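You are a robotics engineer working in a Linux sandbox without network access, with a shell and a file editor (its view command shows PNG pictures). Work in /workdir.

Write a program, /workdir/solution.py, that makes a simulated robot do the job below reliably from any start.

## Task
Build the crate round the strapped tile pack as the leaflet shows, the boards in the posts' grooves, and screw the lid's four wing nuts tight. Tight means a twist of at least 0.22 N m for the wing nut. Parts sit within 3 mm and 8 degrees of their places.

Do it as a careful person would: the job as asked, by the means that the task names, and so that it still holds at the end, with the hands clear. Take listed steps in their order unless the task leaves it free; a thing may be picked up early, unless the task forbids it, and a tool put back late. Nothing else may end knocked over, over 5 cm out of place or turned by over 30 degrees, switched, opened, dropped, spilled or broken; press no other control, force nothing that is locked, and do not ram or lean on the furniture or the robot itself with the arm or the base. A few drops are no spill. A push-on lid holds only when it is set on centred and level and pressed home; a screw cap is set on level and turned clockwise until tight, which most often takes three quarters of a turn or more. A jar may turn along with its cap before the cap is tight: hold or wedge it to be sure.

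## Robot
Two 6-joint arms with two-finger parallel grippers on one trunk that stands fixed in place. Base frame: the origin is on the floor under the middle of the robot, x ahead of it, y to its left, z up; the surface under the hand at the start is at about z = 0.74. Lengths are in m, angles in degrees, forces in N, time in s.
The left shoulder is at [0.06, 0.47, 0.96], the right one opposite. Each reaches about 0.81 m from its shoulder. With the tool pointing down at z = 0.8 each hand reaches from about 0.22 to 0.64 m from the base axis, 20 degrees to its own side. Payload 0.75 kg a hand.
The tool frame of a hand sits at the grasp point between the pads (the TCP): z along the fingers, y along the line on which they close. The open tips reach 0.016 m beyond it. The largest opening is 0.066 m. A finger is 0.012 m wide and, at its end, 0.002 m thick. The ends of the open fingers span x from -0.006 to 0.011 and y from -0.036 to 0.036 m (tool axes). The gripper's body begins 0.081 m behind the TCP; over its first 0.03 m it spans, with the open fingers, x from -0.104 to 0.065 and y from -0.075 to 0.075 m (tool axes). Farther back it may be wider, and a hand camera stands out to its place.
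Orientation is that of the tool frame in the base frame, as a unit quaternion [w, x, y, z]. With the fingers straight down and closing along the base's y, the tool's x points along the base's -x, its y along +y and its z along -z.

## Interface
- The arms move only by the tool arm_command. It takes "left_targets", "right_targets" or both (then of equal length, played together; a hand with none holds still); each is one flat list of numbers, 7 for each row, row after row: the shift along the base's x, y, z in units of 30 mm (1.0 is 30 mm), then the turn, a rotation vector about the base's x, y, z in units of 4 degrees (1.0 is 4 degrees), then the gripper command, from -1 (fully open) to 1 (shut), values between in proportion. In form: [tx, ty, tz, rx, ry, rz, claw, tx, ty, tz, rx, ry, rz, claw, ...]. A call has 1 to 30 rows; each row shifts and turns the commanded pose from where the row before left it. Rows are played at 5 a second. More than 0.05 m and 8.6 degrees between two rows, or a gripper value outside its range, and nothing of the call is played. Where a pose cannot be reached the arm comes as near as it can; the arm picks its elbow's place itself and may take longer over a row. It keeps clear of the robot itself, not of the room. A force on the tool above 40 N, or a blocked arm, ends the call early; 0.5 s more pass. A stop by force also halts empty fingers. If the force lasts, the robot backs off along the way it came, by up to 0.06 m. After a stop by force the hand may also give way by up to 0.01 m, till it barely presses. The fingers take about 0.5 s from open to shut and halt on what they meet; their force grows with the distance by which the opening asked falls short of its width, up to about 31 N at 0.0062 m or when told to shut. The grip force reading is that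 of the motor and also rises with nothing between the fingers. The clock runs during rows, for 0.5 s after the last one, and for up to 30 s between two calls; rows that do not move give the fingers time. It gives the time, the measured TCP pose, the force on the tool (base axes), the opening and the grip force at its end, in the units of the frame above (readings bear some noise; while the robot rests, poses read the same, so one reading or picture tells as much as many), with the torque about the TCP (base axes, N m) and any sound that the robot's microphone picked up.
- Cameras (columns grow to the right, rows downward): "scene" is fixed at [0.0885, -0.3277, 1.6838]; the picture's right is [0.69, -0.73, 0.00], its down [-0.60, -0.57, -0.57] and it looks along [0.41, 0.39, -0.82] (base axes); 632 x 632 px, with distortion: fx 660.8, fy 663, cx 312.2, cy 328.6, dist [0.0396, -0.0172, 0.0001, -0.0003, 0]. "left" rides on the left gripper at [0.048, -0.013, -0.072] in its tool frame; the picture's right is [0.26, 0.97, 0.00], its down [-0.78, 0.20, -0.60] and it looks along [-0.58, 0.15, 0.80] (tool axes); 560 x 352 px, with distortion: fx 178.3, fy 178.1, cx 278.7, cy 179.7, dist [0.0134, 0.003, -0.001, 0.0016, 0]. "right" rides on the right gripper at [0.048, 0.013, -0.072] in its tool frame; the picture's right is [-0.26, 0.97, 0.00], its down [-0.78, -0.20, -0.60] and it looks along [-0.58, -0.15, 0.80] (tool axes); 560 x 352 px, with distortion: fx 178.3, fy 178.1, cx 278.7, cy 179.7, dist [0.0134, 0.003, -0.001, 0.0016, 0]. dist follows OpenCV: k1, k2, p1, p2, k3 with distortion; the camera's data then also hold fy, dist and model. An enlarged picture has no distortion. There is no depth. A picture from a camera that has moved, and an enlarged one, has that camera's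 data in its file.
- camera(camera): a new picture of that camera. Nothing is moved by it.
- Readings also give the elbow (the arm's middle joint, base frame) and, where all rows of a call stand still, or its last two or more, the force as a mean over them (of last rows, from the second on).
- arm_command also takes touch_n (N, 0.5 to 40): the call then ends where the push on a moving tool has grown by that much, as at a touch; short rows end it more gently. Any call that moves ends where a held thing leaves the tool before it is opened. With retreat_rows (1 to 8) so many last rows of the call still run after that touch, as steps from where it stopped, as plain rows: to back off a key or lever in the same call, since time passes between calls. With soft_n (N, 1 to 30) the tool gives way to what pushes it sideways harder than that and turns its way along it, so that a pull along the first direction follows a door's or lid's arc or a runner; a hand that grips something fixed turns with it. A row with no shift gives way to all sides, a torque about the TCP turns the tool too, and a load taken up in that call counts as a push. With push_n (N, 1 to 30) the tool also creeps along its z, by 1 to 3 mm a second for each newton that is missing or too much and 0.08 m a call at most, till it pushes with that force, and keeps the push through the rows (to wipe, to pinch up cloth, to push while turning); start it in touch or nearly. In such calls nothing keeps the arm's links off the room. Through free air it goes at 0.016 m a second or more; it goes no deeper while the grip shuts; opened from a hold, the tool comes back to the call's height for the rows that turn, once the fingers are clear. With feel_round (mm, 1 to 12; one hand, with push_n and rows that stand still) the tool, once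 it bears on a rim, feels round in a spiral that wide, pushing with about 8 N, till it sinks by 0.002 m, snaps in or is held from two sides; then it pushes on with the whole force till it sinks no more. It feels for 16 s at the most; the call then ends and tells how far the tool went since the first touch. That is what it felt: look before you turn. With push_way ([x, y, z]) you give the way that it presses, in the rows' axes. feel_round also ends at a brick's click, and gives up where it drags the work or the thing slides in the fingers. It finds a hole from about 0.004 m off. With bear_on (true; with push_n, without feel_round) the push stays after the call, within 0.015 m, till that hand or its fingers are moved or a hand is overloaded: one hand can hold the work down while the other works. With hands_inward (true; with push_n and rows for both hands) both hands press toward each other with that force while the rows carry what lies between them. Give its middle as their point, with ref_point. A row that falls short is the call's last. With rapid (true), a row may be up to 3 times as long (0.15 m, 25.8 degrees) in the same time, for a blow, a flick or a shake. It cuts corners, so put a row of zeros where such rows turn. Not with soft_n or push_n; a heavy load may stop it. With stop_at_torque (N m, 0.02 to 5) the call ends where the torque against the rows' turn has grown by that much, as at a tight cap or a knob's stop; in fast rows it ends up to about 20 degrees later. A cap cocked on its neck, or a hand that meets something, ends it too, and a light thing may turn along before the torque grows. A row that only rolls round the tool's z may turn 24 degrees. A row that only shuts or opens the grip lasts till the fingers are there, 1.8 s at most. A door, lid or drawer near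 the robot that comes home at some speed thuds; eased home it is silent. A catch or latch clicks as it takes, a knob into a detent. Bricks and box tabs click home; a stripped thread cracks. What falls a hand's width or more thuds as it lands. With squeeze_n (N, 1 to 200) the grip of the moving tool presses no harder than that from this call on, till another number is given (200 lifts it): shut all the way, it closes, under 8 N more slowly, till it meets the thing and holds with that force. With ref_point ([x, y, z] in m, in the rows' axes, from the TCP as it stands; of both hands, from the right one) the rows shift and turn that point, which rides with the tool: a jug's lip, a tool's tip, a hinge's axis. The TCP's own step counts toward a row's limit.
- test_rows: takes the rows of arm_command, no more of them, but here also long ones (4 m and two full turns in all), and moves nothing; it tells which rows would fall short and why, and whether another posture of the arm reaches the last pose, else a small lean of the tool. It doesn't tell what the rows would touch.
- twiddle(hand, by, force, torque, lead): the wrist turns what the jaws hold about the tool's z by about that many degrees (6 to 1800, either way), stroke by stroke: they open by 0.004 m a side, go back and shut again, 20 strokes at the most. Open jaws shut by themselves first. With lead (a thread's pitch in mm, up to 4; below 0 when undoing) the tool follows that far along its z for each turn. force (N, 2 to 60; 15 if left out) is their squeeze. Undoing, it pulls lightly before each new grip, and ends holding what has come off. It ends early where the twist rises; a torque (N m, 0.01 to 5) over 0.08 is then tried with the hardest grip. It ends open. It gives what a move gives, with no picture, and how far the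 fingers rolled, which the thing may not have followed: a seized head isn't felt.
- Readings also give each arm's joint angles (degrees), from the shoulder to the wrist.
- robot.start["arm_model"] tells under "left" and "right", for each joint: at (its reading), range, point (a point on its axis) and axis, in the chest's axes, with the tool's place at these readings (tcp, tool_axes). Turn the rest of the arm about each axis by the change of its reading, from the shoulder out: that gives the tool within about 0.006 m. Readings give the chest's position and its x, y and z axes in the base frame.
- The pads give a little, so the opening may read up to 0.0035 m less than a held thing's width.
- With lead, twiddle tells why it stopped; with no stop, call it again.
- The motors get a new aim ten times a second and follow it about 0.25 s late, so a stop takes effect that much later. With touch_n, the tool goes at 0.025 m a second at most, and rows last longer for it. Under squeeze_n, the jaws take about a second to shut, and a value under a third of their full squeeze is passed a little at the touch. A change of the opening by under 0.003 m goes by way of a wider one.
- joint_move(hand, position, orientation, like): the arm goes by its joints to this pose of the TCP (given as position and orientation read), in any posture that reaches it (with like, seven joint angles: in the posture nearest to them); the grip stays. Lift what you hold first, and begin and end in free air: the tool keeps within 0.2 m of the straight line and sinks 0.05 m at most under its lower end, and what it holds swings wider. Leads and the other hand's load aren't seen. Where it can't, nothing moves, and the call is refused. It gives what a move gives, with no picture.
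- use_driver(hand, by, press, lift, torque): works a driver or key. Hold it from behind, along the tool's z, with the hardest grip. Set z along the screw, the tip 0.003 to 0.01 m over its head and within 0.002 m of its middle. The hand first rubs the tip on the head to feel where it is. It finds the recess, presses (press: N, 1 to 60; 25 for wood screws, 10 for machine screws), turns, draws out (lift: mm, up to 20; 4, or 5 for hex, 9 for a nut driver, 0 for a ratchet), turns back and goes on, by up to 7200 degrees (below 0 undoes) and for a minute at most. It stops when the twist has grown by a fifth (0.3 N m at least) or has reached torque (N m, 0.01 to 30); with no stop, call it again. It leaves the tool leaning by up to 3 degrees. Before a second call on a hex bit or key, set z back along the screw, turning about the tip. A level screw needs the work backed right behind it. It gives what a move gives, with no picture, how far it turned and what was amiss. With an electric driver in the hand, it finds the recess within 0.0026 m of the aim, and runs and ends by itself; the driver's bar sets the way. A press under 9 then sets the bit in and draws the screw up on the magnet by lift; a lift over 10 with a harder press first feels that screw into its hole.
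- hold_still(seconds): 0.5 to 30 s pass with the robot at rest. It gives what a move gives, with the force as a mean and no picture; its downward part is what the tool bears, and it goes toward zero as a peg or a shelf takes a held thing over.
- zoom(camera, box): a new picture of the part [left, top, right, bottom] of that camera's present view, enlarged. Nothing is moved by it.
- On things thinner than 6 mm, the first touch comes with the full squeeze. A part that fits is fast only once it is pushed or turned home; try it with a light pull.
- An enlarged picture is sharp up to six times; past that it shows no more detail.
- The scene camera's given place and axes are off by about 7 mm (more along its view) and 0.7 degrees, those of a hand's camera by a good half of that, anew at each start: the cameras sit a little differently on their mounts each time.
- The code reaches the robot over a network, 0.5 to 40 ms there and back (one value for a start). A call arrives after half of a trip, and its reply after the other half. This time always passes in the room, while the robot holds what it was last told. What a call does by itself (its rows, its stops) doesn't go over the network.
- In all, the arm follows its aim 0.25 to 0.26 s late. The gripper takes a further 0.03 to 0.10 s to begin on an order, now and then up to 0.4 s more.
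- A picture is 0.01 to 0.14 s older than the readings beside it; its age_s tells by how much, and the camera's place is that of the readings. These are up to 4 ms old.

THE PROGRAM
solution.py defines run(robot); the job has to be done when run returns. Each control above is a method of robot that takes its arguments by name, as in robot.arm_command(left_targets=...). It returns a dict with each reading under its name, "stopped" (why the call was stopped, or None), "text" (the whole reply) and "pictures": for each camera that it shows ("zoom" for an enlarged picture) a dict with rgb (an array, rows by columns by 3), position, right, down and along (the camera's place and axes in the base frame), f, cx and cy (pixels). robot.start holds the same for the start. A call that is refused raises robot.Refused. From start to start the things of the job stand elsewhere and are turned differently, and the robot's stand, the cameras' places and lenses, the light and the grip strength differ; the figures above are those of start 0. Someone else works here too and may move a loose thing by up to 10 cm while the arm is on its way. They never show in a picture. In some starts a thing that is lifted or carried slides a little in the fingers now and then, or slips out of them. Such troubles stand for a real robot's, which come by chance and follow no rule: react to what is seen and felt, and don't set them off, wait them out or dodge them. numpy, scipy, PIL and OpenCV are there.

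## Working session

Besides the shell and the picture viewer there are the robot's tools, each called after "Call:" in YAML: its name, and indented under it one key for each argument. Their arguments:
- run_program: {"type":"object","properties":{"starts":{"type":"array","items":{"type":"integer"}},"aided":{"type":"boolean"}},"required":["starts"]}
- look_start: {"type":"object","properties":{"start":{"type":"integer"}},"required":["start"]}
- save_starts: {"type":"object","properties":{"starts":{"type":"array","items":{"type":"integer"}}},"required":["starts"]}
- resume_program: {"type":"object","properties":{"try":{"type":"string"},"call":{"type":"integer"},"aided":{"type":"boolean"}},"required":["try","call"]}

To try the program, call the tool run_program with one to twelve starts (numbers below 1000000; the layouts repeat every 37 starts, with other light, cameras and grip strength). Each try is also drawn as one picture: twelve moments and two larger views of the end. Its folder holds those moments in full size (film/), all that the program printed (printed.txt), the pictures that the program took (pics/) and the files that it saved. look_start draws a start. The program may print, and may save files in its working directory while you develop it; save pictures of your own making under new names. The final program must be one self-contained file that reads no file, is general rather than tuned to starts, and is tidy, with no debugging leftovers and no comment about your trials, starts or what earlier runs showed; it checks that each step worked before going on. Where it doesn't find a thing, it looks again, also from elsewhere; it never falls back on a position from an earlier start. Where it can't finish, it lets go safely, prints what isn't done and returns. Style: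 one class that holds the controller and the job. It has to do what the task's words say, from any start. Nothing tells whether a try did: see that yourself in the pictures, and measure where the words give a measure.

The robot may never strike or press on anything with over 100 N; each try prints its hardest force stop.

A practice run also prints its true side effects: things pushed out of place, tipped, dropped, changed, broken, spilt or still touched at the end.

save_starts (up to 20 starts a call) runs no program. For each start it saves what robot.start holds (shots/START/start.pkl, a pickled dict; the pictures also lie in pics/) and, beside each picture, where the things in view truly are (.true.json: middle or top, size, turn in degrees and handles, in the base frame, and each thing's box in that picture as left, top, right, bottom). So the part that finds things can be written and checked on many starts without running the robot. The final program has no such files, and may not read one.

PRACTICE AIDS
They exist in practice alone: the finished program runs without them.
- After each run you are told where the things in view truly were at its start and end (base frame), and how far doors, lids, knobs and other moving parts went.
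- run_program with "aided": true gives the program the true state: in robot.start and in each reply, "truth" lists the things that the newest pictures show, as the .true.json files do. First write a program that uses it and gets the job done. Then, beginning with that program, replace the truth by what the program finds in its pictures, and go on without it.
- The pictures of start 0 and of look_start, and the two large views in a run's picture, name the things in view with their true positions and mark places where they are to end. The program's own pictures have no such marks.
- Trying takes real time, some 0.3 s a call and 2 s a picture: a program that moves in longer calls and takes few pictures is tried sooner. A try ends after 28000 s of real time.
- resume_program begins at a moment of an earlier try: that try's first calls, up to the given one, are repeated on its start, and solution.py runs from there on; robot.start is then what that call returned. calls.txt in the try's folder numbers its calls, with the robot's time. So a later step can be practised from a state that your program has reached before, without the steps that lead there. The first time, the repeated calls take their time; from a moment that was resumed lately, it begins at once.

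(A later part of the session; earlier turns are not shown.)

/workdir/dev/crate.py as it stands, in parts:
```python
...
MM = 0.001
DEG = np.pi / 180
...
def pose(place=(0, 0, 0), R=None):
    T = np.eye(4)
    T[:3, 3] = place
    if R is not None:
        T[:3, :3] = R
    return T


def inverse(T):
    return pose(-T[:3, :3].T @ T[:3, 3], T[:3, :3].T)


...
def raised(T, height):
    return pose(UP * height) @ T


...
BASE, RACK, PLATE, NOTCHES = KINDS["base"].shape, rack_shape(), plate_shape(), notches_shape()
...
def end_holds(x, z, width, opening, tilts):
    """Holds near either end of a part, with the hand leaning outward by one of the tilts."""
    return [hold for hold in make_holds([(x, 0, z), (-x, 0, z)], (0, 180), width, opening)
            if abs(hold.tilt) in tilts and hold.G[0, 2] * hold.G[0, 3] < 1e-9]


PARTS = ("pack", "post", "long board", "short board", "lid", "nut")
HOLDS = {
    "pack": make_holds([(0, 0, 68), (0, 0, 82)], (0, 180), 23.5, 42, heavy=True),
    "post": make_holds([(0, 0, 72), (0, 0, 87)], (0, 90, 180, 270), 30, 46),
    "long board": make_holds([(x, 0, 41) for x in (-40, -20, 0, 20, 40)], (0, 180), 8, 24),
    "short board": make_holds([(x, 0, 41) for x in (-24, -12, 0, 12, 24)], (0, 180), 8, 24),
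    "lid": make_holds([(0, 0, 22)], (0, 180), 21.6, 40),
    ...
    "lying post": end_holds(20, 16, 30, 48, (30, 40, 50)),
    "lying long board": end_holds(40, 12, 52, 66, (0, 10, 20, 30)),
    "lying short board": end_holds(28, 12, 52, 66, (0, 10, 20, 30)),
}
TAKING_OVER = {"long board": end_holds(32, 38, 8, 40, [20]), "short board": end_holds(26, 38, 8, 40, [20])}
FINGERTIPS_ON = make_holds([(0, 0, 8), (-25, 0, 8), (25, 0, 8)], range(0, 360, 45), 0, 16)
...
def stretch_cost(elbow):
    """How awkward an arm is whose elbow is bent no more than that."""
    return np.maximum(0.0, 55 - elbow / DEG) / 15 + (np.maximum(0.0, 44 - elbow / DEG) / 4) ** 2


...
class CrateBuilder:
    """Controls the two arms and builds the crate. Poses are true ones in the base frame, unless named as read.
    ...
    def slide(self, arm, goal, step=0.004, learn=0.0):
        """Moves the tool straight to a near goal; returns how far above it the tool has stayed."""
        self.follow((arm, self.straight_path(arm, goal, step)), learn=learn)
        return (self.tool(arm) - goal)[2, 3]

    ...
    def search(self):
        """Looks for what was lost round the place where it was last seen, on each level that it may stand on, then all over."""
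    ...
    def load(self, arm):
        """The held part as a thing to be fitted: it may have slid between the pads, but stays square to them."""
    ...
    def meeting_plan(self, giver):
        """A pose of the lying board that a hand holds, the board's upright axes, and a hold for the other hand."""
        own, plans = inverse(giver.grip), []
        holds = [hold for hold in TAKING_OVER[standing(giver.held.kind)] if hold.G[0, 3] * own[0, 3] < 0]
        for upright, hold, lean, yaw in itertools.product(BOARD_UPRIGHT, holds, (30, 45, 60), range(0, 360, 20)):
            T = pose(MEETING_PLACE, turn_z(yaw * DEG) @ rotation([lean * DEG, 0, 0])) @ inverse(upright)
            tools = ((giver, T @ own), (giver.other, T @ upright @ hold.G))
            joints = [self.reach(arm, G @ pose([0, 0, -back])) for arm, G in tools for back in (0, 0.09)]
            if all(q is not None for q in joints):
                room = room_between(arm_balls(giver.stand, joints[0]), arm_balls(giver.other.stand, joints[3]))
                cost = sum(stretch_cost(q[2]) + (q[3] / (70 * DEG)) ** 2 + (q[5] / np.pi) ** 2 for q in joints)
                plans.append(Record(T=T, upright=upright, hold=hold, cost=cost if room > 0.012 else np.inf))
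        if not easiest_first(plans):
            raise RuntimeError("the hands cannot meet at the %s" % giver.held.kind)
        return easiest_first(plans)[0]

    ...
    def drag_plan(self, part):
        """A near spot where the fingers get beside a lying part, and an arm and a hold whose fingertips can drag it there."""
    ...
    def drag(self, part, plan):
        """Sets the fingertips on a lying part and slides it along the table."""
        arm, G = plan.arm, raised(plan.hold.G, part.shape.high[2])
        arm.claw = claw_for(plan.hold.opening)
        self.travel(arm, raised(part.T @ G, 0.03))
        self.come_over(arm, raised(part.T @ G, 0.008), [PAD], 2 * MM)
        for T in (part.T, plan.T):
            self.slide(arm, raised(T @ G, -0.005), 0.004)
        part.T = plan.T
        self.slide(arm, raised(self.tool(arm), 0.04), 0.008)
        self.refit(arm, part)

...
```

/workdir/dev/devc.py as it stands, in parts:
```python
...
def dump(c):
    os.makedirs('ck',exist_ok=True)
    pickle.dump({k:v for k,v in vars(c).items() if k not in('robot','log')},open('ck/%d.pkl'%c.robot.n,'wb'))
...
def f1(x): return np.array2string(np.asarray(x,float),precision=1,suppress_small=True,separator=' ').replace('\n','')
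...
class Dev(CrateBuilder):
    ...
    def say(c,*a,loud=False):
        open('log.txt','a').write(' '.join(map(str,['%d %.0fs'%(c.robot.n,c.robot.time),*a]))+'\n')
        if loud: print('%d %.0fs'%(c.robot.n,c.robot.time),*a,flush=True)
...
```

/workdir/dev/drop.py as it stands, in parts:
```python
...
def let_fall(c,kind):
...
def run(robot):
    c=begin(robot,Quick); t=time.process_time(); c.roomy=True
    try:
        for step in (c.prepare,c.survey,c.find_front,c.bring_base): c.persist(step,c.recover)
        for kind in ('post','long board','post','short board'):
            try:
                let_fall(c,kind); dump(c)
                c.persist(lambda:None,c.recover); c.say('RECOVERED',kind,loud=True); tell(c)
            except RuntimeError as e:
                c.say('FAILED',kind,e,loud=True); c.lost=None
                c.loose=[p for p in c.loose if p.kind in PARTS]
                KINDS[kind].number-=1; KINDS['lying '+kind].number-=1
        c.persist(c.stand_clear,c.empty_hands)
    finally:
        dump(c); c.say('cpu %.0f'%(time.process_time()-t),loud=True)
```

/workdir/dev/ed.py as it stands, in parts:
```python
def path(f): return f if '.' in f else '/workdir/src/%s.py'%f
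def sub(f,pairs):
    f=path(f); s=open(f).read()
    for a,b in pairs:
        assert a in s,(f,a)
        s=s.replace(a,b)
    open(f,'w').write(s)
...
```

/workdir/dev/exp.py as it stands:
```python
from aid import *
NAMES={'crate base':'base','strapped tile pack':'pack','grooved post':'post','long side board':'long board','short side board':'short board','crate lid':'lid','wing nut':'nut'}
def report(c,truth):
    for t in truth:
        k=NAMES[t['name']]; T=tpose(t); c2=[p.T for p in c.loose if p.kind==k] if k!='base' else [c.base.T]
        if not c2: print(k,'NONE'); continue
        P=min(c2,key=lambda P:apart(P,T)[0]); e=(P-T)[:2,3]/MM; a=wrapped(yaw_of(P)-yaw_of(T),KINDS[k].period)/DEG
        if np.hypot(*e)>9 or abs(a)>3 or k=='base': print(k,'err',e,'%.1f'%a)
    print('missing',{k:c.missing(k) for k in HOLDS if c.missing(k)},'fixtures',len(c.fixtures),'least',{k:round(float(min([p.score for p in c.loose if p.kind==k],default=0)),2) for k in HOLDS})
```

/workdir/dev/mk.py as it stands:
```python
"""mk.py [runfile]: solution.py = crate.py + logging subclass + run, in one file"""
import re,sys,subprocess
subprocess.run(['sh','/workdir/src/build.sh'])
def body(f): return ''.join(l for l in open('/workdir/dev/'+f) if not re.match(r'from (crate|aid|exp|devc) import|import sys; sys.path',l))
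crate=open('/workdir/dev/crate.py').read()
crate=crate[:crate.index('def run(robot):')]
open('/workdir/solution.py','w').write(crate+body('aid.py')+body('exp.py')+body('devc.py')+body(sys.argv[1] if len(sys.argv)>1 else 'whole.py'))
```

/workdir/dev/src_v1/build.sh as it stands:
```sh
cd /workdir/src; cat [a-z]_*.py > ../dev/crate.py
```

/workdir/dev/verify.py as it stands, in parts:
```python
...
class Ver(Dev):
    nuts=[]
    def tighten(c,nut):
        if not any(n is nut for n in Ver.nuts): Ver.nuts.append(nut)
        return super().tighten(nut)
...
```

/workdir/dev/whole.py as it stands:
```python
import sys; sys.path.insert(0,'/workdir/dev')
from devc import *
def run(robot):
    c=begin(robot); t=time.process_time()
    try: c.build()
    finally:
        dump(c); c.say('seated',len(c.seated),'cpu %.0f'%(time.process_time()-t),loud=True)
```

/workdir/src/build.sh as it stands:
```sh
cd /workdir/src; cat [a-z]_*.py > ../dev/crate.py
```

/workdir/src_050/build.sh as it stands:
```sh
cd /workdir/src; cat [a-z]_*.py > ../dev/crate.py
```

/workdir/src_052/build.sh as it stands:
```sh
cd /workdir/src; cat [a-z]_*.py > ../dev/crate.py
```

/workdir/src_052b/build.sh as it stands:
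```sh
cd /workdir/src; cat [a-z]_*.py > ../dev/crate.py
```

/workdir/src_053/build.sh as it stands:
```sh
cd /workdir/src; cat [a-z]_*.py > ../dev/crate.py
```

```bash
cd /workdir/runs; sed -n '/DROP short/,$p' 055_start5/log.txt | cut -c1-150 | head -24; echo; sed -n '/DROP long/,/RECOVERED long/p' 055_start12/log.txt | grep -v "  over" | cut -c1-150; echo;  sed -n '/DROP short/,$p' 055_start9/log.txt | grep -v "  over\|refit\|grasp\|shut\|grip\|have" | cut -c1-150; echo; sed -n '/DROP post/,/RECOVERED post/p' 055_start9/log.txt | grep -v "  over" | cut -c1-150 | head -24
```

```text
426 593s DROP short board [490.   0.]
429 598s stopped stopped in row 1 (right hand): the force on the tool passed its limit at 40 N (the readings are from after the stop); the commanded p
429 598s the short board has slipped out of the fingers
436 609s stock short board [531.9 -55.5  61.9] wide 0.30/0.00 close 0.11/0.00 n 0.63
437 609s stock lying short board [470.2  -0.4 -84.7] wide 0.59/0.34 close 0.51/0.43 n 0.50
440 617s   over [[ 0.6 -1.  -3.1]] [ 0.1 -0.2  0. ]
444 622s refit lying short board [ 1.1 -0.5  0.1][ 0.  -0.1 -0.3] 0.11/0.00/172
444 622s TROUBLE the lying short board is not where it was ['recover', 'take_upright', 'drag', 'refit', 'lose']
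447 626s stock lying short board [472.5  -2.3 -84.8] wide 0.46/0.31 close 0.50/0.39 n 0.48
451 634s   over [[ 0.6  0.6 -1.9]] [-0.2  0.   0.4]
455 640s refit lying short board [ 0.  -1.5  0. ][-0.   0.   0.2] 0.00/0.00/162
455 640s TROUBLE the lying short board is not where it was ['recover', 'take_upright', 'drag', 'refit', 'lose']
458 643s stock short board [535.3 -59.8  61.2] wide 0.29/0.00 close 0.10/0.00 n 0.63
459 643s stock lying short board [476.5  -0.3 -84.9] wide 0.51/0.32 close 0.58/0.37 n 0.63
462 651s   over [[ 0.4  0.3 -2. ]] [0.3 0.1 0.1]
466 657s refit lying short board [0.6 4.  0. ][ 0.  -0.   2.2] 0.02/0.00/121
466 657s TROUBLE the lying short board is not where it was ['recover', 'take_upright', 'drag', 'refit', 'lose']
469 661s stock short board [537.4 -57.5  61.7] wide 0.29/0.00 close 0.09/0.00 n 0.63
470 661s stock lying short board [482.8   2.5 -85.3] wide 0.52/0.34 close 0.60/0.43 n 0.63
473 669s   over [[-0.3  1.  -4.2]] [-0.1  0.   0.1]
474 670s   over [[-0.7  0.9 -0.6]] [-0.1 -0.1  0.1]
478 676s refit lying short board [ 0.7 -1.8  0.1][-0.  -0.  -0.2] 0.12/0.00/168
478 676s TROUBLE the lying short board is not where it was ['recover', 'take_upright', 'drag', 'refit', 'lose']
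482 680s stock short board [536.7 -62.3  61.7] wide 0.27/0.00 close 0.10/0.00 n 0.63

192 264s DROP long board [589. 475.]
195 269s the long board has slipped out of the fingers
199 276s stock lying long board [571.2 490.4  67.7] wide 0.59/0.44 close 0.45/0.40 n 0.58
201 281s refit lying long board [-1.2  0.6 -0.6][ 0.2  0.2 -0. ] 0.52/0.00/197
205 287s refit lying long board [-0.3  0.   0.1][ 0.1  0.  -0. ] 0.52/0.00/194
206 288s grasp [-0.3  0.   2.8]
207 290s shut 50.8
209 291s grip left [0.9 0.1 1.6][0.  0.2 0.3] 0.53/0.00/172
209 291s TROUBLE the hands cannot meet at the lying long board ['recover', 'take_upright', 'hand_over', 'meeting_plan']
212 304s grip left [ 0.2 -0.   0.4][ 0.  -0.2  0.2] 0.56/0.00/172
219 313s refit lying long board [-0.7  0.4  0.1][-0.  -0.1  0.3] 0.54/0.00/190
223 322s refit lying long board [1.  0.4 0.9][-0.1 -0.3  0. ] 0.50/0.44/297
225 324s refit lying long board [ 0.1 -0.  -0. ][-0.1 -0.2 -0.1] 0.51/0.44/296
226 326s grasp [-0.6 -0.9  3.5]
227 327s shut 50.6
229 329s grip left [0.1 0.3 0.9][-0.  -0.7  0.1] 0.48/0.36/281
232 338s stopped stopped in row 6 (left hand): the held thing left the tool; the commanded pose is now the measured one
234 344s TROUBLE the lying long board has slipped out of the fingers ['recover', 'take_upright', 'hand_over', 'check_grip', 'load', 'lose']
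240 354s stock lying long board [437.9  66.9 -91.1] wide 0.61/0.51 close 0.50/0.41 n 0.63
242 360s refit lying long board [-1.1  0.4  0.9][-0.1 -0.3 -0.2] 0.50/0.42/297
244 362s refit lying long board [-1.  -0.4  0.4][-0.2 -0.6 -0. ] 0.47/0.40/295
245 363s grasp [-0.3 -0.5  4.3]
246 365s shut 50.4
248 366s grip left [ 0.9  0.1 -0.2][-0.  -0.4 -0.1] 0.53/0.44/279
252 377s grip left [ 0.1  0.1 -0.1][ 0.   0.  -0.1] 0.55/0.40/279
254 381s meet [ 0.9 -5.9 -0.8][-0.3  0.1 -0. ] 0.57/0.00/211
258 387s shut 7.
261 392s grip right [ 0.2 -0.1 -3. ][-0.2 -0.4  0. ] 0.49/0.00/128
263 398s grip right [ 1.  -0.2  2.6][ 0.1 -0.2 -0. ] 0.65/0.00/128
271 409s refit long board [ 0.3 -4.4  1.3][-5.8 -0.1 -0.5] 0.57/0.00/253
271 409s RECOVERED long board

385 587s DROP short board [ 411. -175.]
388 592s the short board has slipped out of the fingers
392 598s stock short board [304.4 -91.7  -1.9] wide 0.27/0.00 close 0.16/0.00 n 0.63
393 598s stock lying short board [ 390.6 -183.7  -56.2] wide 0.62/0.56 close 0.44/0.07 n 0.56
396 600s stock short board [369.1 -91.3  -3.1] wide 0.31/0.00 close 0.15/0.00 n 0.58
397 600s stock lying short board [ 390.7 -183.4  -56.2] wide 0.61/0.55 close 0.45/0.11 n 0.57
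400 602s stock short board [359.4 -80.4  -3. ] wide 0.31/0.00 close 0.24/0.00 n 0.38
401 602s stock lying short board [ 390.7 -183.4  -56.2] wide 0.63/0.58 close 0.53/0.32 n 0.60
401 602s RELAY post right tilt 0 [ 485.2 -174.9] [ 286. -325.] cost 1.7
418 629s RELAY short board right tilt 0 [ 309.3 -178.8] [ 436. -375.] cost 1.8
438 659s RELAY short board right tilt 0 [ 308.2 -218.8] [ 286. -425.] cost 2.4
460 693s RELAY nut right tilt 0 [ 394.9 -259.9] [ 561. -225.] cost 3.2
496 754s meet [-1.  -0.1 -0. ][-1.   0.3 -0.3] 0.46/0.00/154
514 788s RECOVERED short board
519 804s cpu 49

194 262s DROP post [386. 475.]
197 267s the post has slipped out of the fingers
201 273s stock post [364.1 664.5 -80. ] wide 0.34/0.05 close 0.23/0.05 n 0.56
202 273s stock lying post [452.7 477.7 -17.8] wide 0.50/0.01 close 0.54/0.01 n 0.47
203 273s stock lying post [418.5 703.9   0.1] wide 0.36/0.00 close 0.36/0.00 n 0.66
206 275s stock lying post [459.1 475.7 -17.7] wide 0.72/0.48 close 0.63/0.53 n 0.56
206 275s RELAY pack left tilt 0 [516.6 381.1] [311. 300.] cost 1.3
209 283s refit pack [ 1.8 -2.7  1.8][-1.2 -0.6  0.2] 0.66/0.43/284
212 286s refit pack [1.4 1.1 0.1][ 0.4 -0.8  0. ] 0.68/0.47/164
213 289s grasp [-0.9  0.6 -0.9]
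214 290s shut 23.5
216 292s grip left [1.7 0.4 0.7][-0.  -1.1  0.1] 0.65/0.44/124
221 314s grip left [0.2 0.4 0.1][-0.  -0.1  0.1] 0.60/0.34/125
227 322s refit pack [-0.8 -2.4  0.4][-1.2  0.3 -0.1] 0.54/0.23/296
229 328s refit lying post [ 0.7 -0.4  2.5][ 0.2 -0.2 -0.1] 0.66/0.45/215
232 331s refit lying post [0.1 0.1 0. ][ 0.2 -0.3 -0.1] 0.67/0.44/217
233 333s grasp [-0.1 -0.2 -0.5]
234 334s shut 28.8
236 336s grip left [ -0.1  -0.3 -14.8][ 0.  -0.5  0.1] 0.71/0.48/166
236 336s TROUBLE the lying post has slid in the fingers ['recover', 'take_upright', 'pick', 'insist_on_grip']
240 349s grip left [ 0.3 -0.1 -2.4][ 0.  -2.3 -0. ] 0.72/0.56/166
246 357s refit lying post [-0.3 -0.2  1.6][ 0.1 -0.3 -0. ] 0.64/0.48/217
249 365s refit lying post [ 1.3  0.2 -0.2][-0.  -0.2  0. ] 0.66/0.43/286
254 371s refit lying post [-0.   0.1 -0.1][-0.  -0.2  0. ] 0.71/0.47/286
```

```bash
cd /workdir/dev; cat > /tmp/t_meet.py <<'E'
import sys; sys.path.insert(0,'/workdir/dev')
from devc import *
import crate
c=CrateBuilder.__new__(CrateBuilder)
class U(pickle.Unpickler):
    def find_class(s,m,n): return Record if n=='Record' else super().find_class(m,n)
import glob
for run in ('055_start12','055_start5'):
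  f=sorted(glob.glob('/workdir/runs/%s/ck/*.pkl'%run))[-1]
  vars(c).update(U(open(f,'rb')).load()); c.base.shape=BASE
  for kind in ('lying long board','lying short board'):
    for arm in c.arms:
        out=[]
        for h in HOLDS[kind][:8]:
            arm.held=Record(kind=kind); arm.grip=inverse(h.G)@pose([0.001,0,0.0015])
            try: p=c.meeting_plan(arm); out.append('%d:%.1f'%(h.tilt,p.cost))
            except RuntimeError: out.append('%d:--'%h.tilt)
        arm.held=None; print(run,kind,arm.hand,*out)
E
time python3 /tmp/t_meet.py
```

```text
055_start12 lying long board left -30:2.3 -20:1.8 -10:1.6 0:1.3 0:1.7 10:2.2 20:2.7 30:3.3
055_start12 lying long board right -30:3.2 -20:3.4 -10:4.0 0:-- 0:4.3 10:2.3 20:1.8 30:1.8
055_start12 lying short board left -30:2.5 -20:1.8 -10:1.8 0:1.3 0:1.9 10:2.4 20:3.0 30:3.4
055_start12 lying short board right -30:3.2 -20:3.4 -10:4.9 0:10.7 0:14.8 10:2.0 20:1.8 30:1.9
055_start5 lying long board left -30:2.5 -20:1.9 -10:1.6 0:1.3 0:1.7 10:2.2 20:2.7 30:3.4
055_start5 lying long board right -30:3.1 -20:3.3 -10:4.2 0:-- 0:5.4 10:2.4 20:1.8 30:1.8
055_start5 lying short board left -30:2.7 -20:1.8 -10:1.8 0:1.2 0:2.0 10:2.5 20:3.1 30:3.6
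055_start5 lying short board right -30:3.2 -20:3.4 -10:5.5 0:14.0 0:20.5 10:2.1 20:1.7 30:1.9
real	0m2.607s
user	0m2.625s
sys	0m0.067s
```

```bash
cd /workdir/dev; python3 - <<'E'
from ed import *
sub('d_room',[('end_holds(32, 38, 8, 40, [20])','end_holds(32, 38, 8, 40, (20, 30, 40))'),('end_holds(26, 38, 8, 40, [20])','end_holds(26, 38, 8, 40, (20, 30, 40))')])
sub('g_handle',[('cost = sum(stretch_cost(q[2]) + (q[3] / (70 * DEG)) ** 2 + (q[5] / np.pi) ** 2 for q in joints)','cost = hold.cost + sum(stretch_cost(q[2]) + (q[3] / (70 * DEG)) ** 2 + (q[5] / np.pi) ** 2 for q in joints)'),
('self.slide(arm, raised(T @ G, -0.005), 0.004)','self.slide(arm, raised(T @ G, -0.013), 0.004)')])
E
sh /workdir/src/build.sh; sed -i "s/'%d:%.1f'%(h.tilt,p.cost)/'%d:%.1f(%d)'%(h.tilt,p.cost,p.hold.tilt)/" /tmp/t_meet.py; time python3 /tmp/t_meet.py | head -4
```

```text
055_start12 lying long board left -30:4.5(20) -20:4.0(20) -10:3.7(20) 0:3.4(20) 0:3.8(20) 10:4.3(20) 20:4.9(20) 30:5.4(20)
055_start12 lying long board right -30:5.6(-20) -20:5.8(-20) -10:6.5(-20) 0:-- 0:6.8(-20) 10:4.8(-20) 20:4.2(-20) 30:4.3(-20)
055_start12 lying short board left -30:4.4(20) -20:3.7(20) -10:3.7(20) 0:3.2(20) 0:3.8(20) 10:4.3(20) 20:4.9(20) 30:5.3(20)
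055_start12 lying short board right -30:5.4(-20) -20:5.6(-20) -10:7.1(-20) 0:12.9(-20) 0:17.0(-20) 10:4.2(-20) 20:4.0(-20) 30:4.1(-20)
real	0m6.517s
user	0m6.626s
sys	0m0.037s
```

```bash
cd /workdir/dev; python3 - <<'E'
from ed import *
sub('d_room',[('end_holds(32, 38, 8, 40, (20, 30, 40))','end_holds(32, 38, 8, 40, (20, 30))'),('end_holds(26, 38, 8, 40, (20, 30, 40))','end_holds(26, 38, 8, 40, (20, 30))'),('(0, 10, 20, 30)),','(10, 20, 30)),'),
('if abs(hold.tilt) in tilts and hold.G[0, 2] * hold.G[0, 3] < 1e-9]','if abs(hold.tilt) in tilts and hold.G[0, 2] * hold.G[0, 3] < 0]')])
E
sh /workdir/src/build.sh; sed -i "s/HOLDS\[kind\]\[:8\]/HOLDS[kind]/; s/pose(\[0.001,0,0.0015\])/pose(np.random.normal(0,0.002,3))/" /tmp/t_meet.py; time python3 /tmp/t_meet.py | head -4;  OMP_NUM_THREADS=1 timeout 500 python3 dry3.py 1 7 40 75 80 81 82 83
```

```text
055_start12 lying long board left -30:4.5(20) -20:4.0(20) -10:3.7(20) 10:4.3(20) 20:4.9(20) 30:5.4(20) 10:4.8(-20) 20:4.2(-20) 30:4.3(-20) -30:5.6(-20) -20:5.8(-20) -10:6.5(-20)
055_start12 lying long board right -30:5.6(-20) -20:5.8(-20) -10:6.3(-20) 10:4.8(-20) 20:4.2(-20) 30:4.3(-20) 10:4.3(20) 20:4.9(20) 30:5.5(20) -30:4.5(20) -20:4.0(20) -10:3.7(20)
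055_start12 lying short board left -30:4.4(20) -20:3.7(20) -10:3.7(20) 10:4.3(20) 20:4.9(20) 30:5.3(20) 10:4.2(-20) 20:4.0(-20) 30:4.1(-20) -30:5.4(-20) -20:5.6(-20) -10:6.9(-20)
055_start12 lying short board right -30:5.4(-20) -20:5.6(-20) -10:6.8(-20) 10:4.2(-20) 20:4.0(-20) 30:4.1(-20) 10:4.3(20) 20:4.9(20) 30:5.4(20) -30:4.4(20) -20:3.7(20) -10:3.7(20)
real	0m6.045s
user	0m6.173s
sys	0m0.046s
multiprocessing.pool.RemoteTraceback: 
"""
Traceback (most recent call last):
  File "/workdir/dev/dry3.py", line 33, in one
    t=time.time(); c.build(); tr=[o for o in c.out if 'TROUBLE' in o and 'moved' not in o]
                   ~~~~~~~^^
  File "/workdir/dev/crate.py", line 2244, in build
    twists = ", ".join("%.2f" % part.twist for part in self.seated if part.kind == "nut")
  File "/workdir/dev/crate.py", line 2244, in <genexpr>
    twists = ", ".join("%.2f" % part.twist for part in self.seated if part.kind == "nut")
                                ^^^^^^^^^^
AttributeError: 'types.SimpleNamespace' object has no attribute 'twist'
"""

The above exception was the direct cause of the following exception:

Traceback (most recent call last):
  File "/workdir/dev/dry3.py", line 48, in <module>
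    for o in p.imap_unordered(one,map(int,sys.argv[1:])): print(o,flush=True)
             ~~~~~~~~~~~~~~~~^^^^^^^^^^^^^^^^^^^^^^^^^^^
AttributeError: 'types.SimpleNamespace' object has no attribute 'twist'
```

```bash
cd /workdir/dev; grep -n "def tighten" -A3 dry.py; grep -n "def start_nut" -A3 dry.py; sed -i 's/^    def tighten(c,nut):/    def tighten(c,nut):\n        nut.part.twist=0.3/' dry.py; grep -n "def tighten" -A3 dry.py
```

```text
(no output)
```

```bash
cd /workdir/dev; grep -n "def \|nut" dry.py | cut -c1-190 | head -30
```

```text
4:    def trace(c,tag,*a):
15:    def follow(c,*ps,**k):
20:    def renew_aim(c,arm): arm.aim_known=True
21:    def come_over(c,arm,goal,*a,**k): arm.read=joints_for(arm.stand,goal)
22:    def set_gap(c,arm,gap,**k): arm.claw=claw_for(gap); arm.gap=gap
23:    def roll(c,arm,angle,*a,**k): arm.read[5]+=angle
24:    def refit(c,arm,part): pass
25:    def check_grip(c,arm): pass
26:    def grasp(c,arm,part,hold):
28:    def enter(c,put):
30:    def errors_at_mouth(c,put): return Record(inside=True),None
31:    def sits(c,*a): return True
32:    def run_down(c,nut): nut.put.arm.read=joints_for(nut.put.arm.stand,c.over_nut(nut))
33:    def prepare(c):
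35:    def survey(c): pass
36:    def find_front(c): pass
37:def one(s):
39:    for k,r in (('lid',0.13),('post',0.05),('short board',0.07),('nut',0.05)):
```

```bash
cd /workdir/dev; sed -i 's/def run_down(c,nut): nut.put.arm.read=/def run_down(c,nut): nut.part.twist=0.3; nut.put.arm.read=/' dry.py; time OMP_NUM_THREADS=1 timeout 550 python3 dry3.py 1 7 40 75 80 81 82 83 84 85 86 87 2>&1 | grep -v "^The crate is built\|broken off" | cut -c1-250
```

```text
1 n18 minq 42 room 20 10s relays 8
7 n18 minq 42 room 9 11s relays 8
75 n18 minq 41 room 22 10s relays 4
40 n18 minq 41 room 10 12s relays 8
80 n18 minq 41 room 27 9s relays 2
81 n18 minq 42 room 20 11s relays 5
82 n18 minq 42 room 9 10s relays 9
83 n18 minq 42 room 15 11s relays 7
84 n18 minq 42 room 9 10s relays 8
85 n18 minq 42 room 18 10s relays 3
86 n18 minq 37 room 14 11s relays 3
87 n18 minq 37 room 23 12s relays 6
real	1m7.311s
user	2m9.231s
sys	0m0.696s
```

```bash
cd /workdir/dev; python3 - <<'E'
s=open('drop.py').read()
s=s.replace("for kind in ('post','long board','post','short board'):","for kind in ('short board','long board'):")
s=s.replace("let_fall(c,kind); dump(c)\n","""let_fall(c,kind); dump(c)
                c.search()
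                for p in [p for p in c.loose if p.kind not in PARTS]*2:
                    try:
                        plan=c.drag_plan(p); a=p.T.copy(); c.say('DRAG',plan.arm.hand,plan.hold.tilt,f1((plan.T-a)[:2,3]/MM),loud=True); c.drag(p,plan); c.say('dragged',f1((p.T-a)[:2,3]/MM),loud=True)
                    except RuntimeError as e: c.say('drag failed',e,loud=True); break
""")
s=s.replace("(c.prepare,c.survey,c.find_front,c.bring_base)","(c.prepare,c.survey,c.find_front)")
open('drop2.py','w').write(s)
E
python3 mk.py drop2.py
```

```text
(no output)
```

Call:
run_program:
  starts: [5,12]

```text
start 5: the program ran to its end; ended at 372 s after 273 calls; force stops 0; side effects: none; picture: runs/056_start5/film.png
truly, at the start (base frame, m): crate base middle [0.542, -0.078, 0.815], turned 87.0 degrees; strapped tile pack middle [0.66, 0.384, 0.79], turned 18.0 degrees; grooved post middle [0.401, 0.39, 0.792], turned -70.0 degrees; grooved post middle [0.388, 0.229, 0.792], turned -179.0 degrees; grooved post middle [0.415, 0.027, 0.792], turned -157.0 degrees; grooved post middle [0.423, 0.176, 0.792], turned -61.0 degrees; long side board middle [0.555, 0.248, 0.774], turned -88.0 degrees; long side board middle [0.595, 0.249, 0.774], turned -88.0 degrees; long side board middle [0.635, 0.251, 0.774], turned -88.0 degrees; long side board middle [0.675, 0.252, 0.774], turned -88.0 degrees; short side board middle [0.353, -0.322, 0.774], turned 0.0 degrees; short side board middle [0.353, -0.282, 0.774], turned 0.0 degrees; short side board middle [0.353, -0.242, 0.774], turned 0.0 degrees; short side board middle [0.353, -0.202, 0.774], turned 0.0 degrees; crate lid middle [0.597, -0.293, 0.756], turned -178.0 degrees; wing nut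 middle [0.405, -0.035, 0.75], turned 52.0 degrees
truly, at the end (base frame, m): crate base middle [0.542, -0.078, 0.815], turned 87.0 degrees; strapped tile pack middle [0.66, 0.384, 0.79], turned 18.0 degrees; grooved post middle [0.401, 0.39, 0.792], turned -70.0 degrees; grooved post middle [0.388, 0.229, 0.792], turned -179.0 degrees; grooved post middle [0.415, 0.027, 0.792], turned -157.0 degrees; grooved post middle [0.423, 0.176, 0.792], turned -61.0 degrees; long side board middle [0.512, -0.445, 0.766], turned 0.0 degrees; long side board middle [0.594, 0.249, 0.774], turned -88.0 degrees; long side board middle [0.634, 0.251, 0.774], turned -88.0 degrees; long side board middle [0.674, 0.252, 0.774], turned -88.0 degrees; short side board middle [0.353, -0.323, 0.774], turned 0.0 degrees; short side board middle [0.353, -0.283, 0.774], turned 0.0 degrees; short side board middle [0.353, -0.243, 0.774], turned 0.0 degrees; short side board middle [0.558, 0.101, 0.766], turned -179.0 degrees; crate lid middle [0.597, -0.293, 0.756], turned -178.0 degrees; wing nut middle [0.405, -0.035, 0.75], turned 52.0 degrees
150 160s DROP short board [ 590. -450.]
156 167s DRAG right 0 [25.  0.]
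164 184s dragged [15.9 -3.4]
164 184s DRAG right 10 [25.  0.]
171 198s drag failed the lying short board is not where it was
205 255s RECOVERED short board
218 282s DROP long board [540. 475.]
226 288s DRAG left 0 [25.  0.]
233 301s dragged [28.1 -1.5]
233 301s DRAG left 0 [25.  0.]
240 311s dragged [23.7  3. ]
271 365s RECOVERED long board
273 372s cpu 36

start 12: the program ran to its end; ended at 366 s after 249 calls; force stops 0; side effects: none; picture: runs/056_start12/film.png
truly, at the start (base frame, m): crate base middle [0.37, 0.119, 0.815], turned 148.0 degrees; strapped tile pack middle [0.406, 0.474, 0.79], turned -30.0 degrees; grooved post middle [0.279, 0.336, 0.792], turned 93.0 degrees; grooved post middle [0.662, 0.362, 0.792], turned 84.0 degrees; grooved post middle [0.546, 0.12, 0.792], turned -59.0 degrees; grooved post middle [0.277, 0.543, 0.792], turned -81.0 degrees; long side board middle [0.356, 0.323, 0.774], turned -85.0 degrees; long side board middle [0.395, 0.326, 0.774], turned -85.0 degrees; long side board middle [0.435, 0.329, 0.774], turned -85.0 degrees; long side board middle [0.475, 0.333, 0.774], turned -85.0 degrees; short side board middle [0.303, -0.234, 0.774], turned 0.0 degrees; short side board middle [0.302, -0.194, 0.774], turned 0.0 degrees; short side board middle [0.302, -0.154, 0.774], turned 0.0 degrees; short side board middle [0.302, -0.114, 0.774], turned 0.0 degrees; crate lid middle [0.471, -0.162, 0.756], turned -93.0 degrees; wing nut middle [0.29, -0.411, 0.75], turned -14.0 degrees
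truly, at the end (base frame, m): crate base middle [0.37, 0.119, 0.815], turned 148.0 degrees; strapped tile pack middle [0.406, 0.474, 0.79], turned -30.0 degrees; grooved post middle [0.279, 0.336, 0.792], turned 93.0 degrees; grooved post middle [0.662, 0.362, 0.792], turned 84.0 degrees; grooved post middle [0.546, 0.12, 0.792], turned -59.0 degrees; grooved post middle [0.277, 0.543, 0.792], turned -81.0 degrees; long side board middle [0.638, -0.347, 0.766], turned 30.0 degrees; long side board middle [0.395, 0.326, 0.774], turned -85.0 degrees; long side board middle [0.435, 0.329, 0.774], turned -85.0 degrees; long side board middle [0.475, 0.333, 0.774], turned -85.0 degrees; short side board middle [0.302, -0.236, 0.774], turned 0.0 degrees; short side board middle [0.302, -0.196, 0.774], turned 0.0 degrees; short side board middle [0.302, -0.156, 0.774], turned 0.0 degrees; short side board middle [0.589, 0.2, 0.766], turned -30.0 degrees; crate lid middle [0.471, -0.162, 0.756], turned -93.0 degrees; wing nut middle [0.29, -0.411, 0.75], turned -14.0 degrees
129 160s DROP short board [ 589. -450.]
136 169s DRAG right 0 [25.  0.]
143 181s dragged [29.7  1.6]
143 181s DRAG right 0 [25.  0.]
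150 191s dragged [25.3 -0.1]
181 241s RECOVERED short board
194 263s DROP long board [589. 475.]
200 273s DRAG left 0 [25.  0.]
208 288s dragged [28.9  0.5]
208 288s DRAG left 0 [25.  0.]
215 298s dragged [26.1  0.5]
247 356s RECOVERED long board
249 366s cpu 32
```

```bash
cd /workdir/runs; for b in 049 050 052 053; do echo -n "$b: "; ls -d ${b}_start* | sed 's/.*start//' | awk '{print $1%37}' | sort -n | tr '\n' ' '; echo; done; cd /workdir; rm -rf src_056; cp -r src src_056; cd dev; python3 mk.py whole.py; df -h /workdir | tail -1; du -sh /workdir/runs
```

```text
049: 1 2 3 4 5 6 8 10 15 17 25 32 
050: 1 7 9 11 12 13 14 20 26 29 30 36 
052: 0 13 16 18 19 20 21 22 23 24 27 36 
053: 2 3 4 5 6 8 10 28 31 33 34 35 
/dev/vda        252G   29G   53G  36% /
27G	/workdir/runs
```

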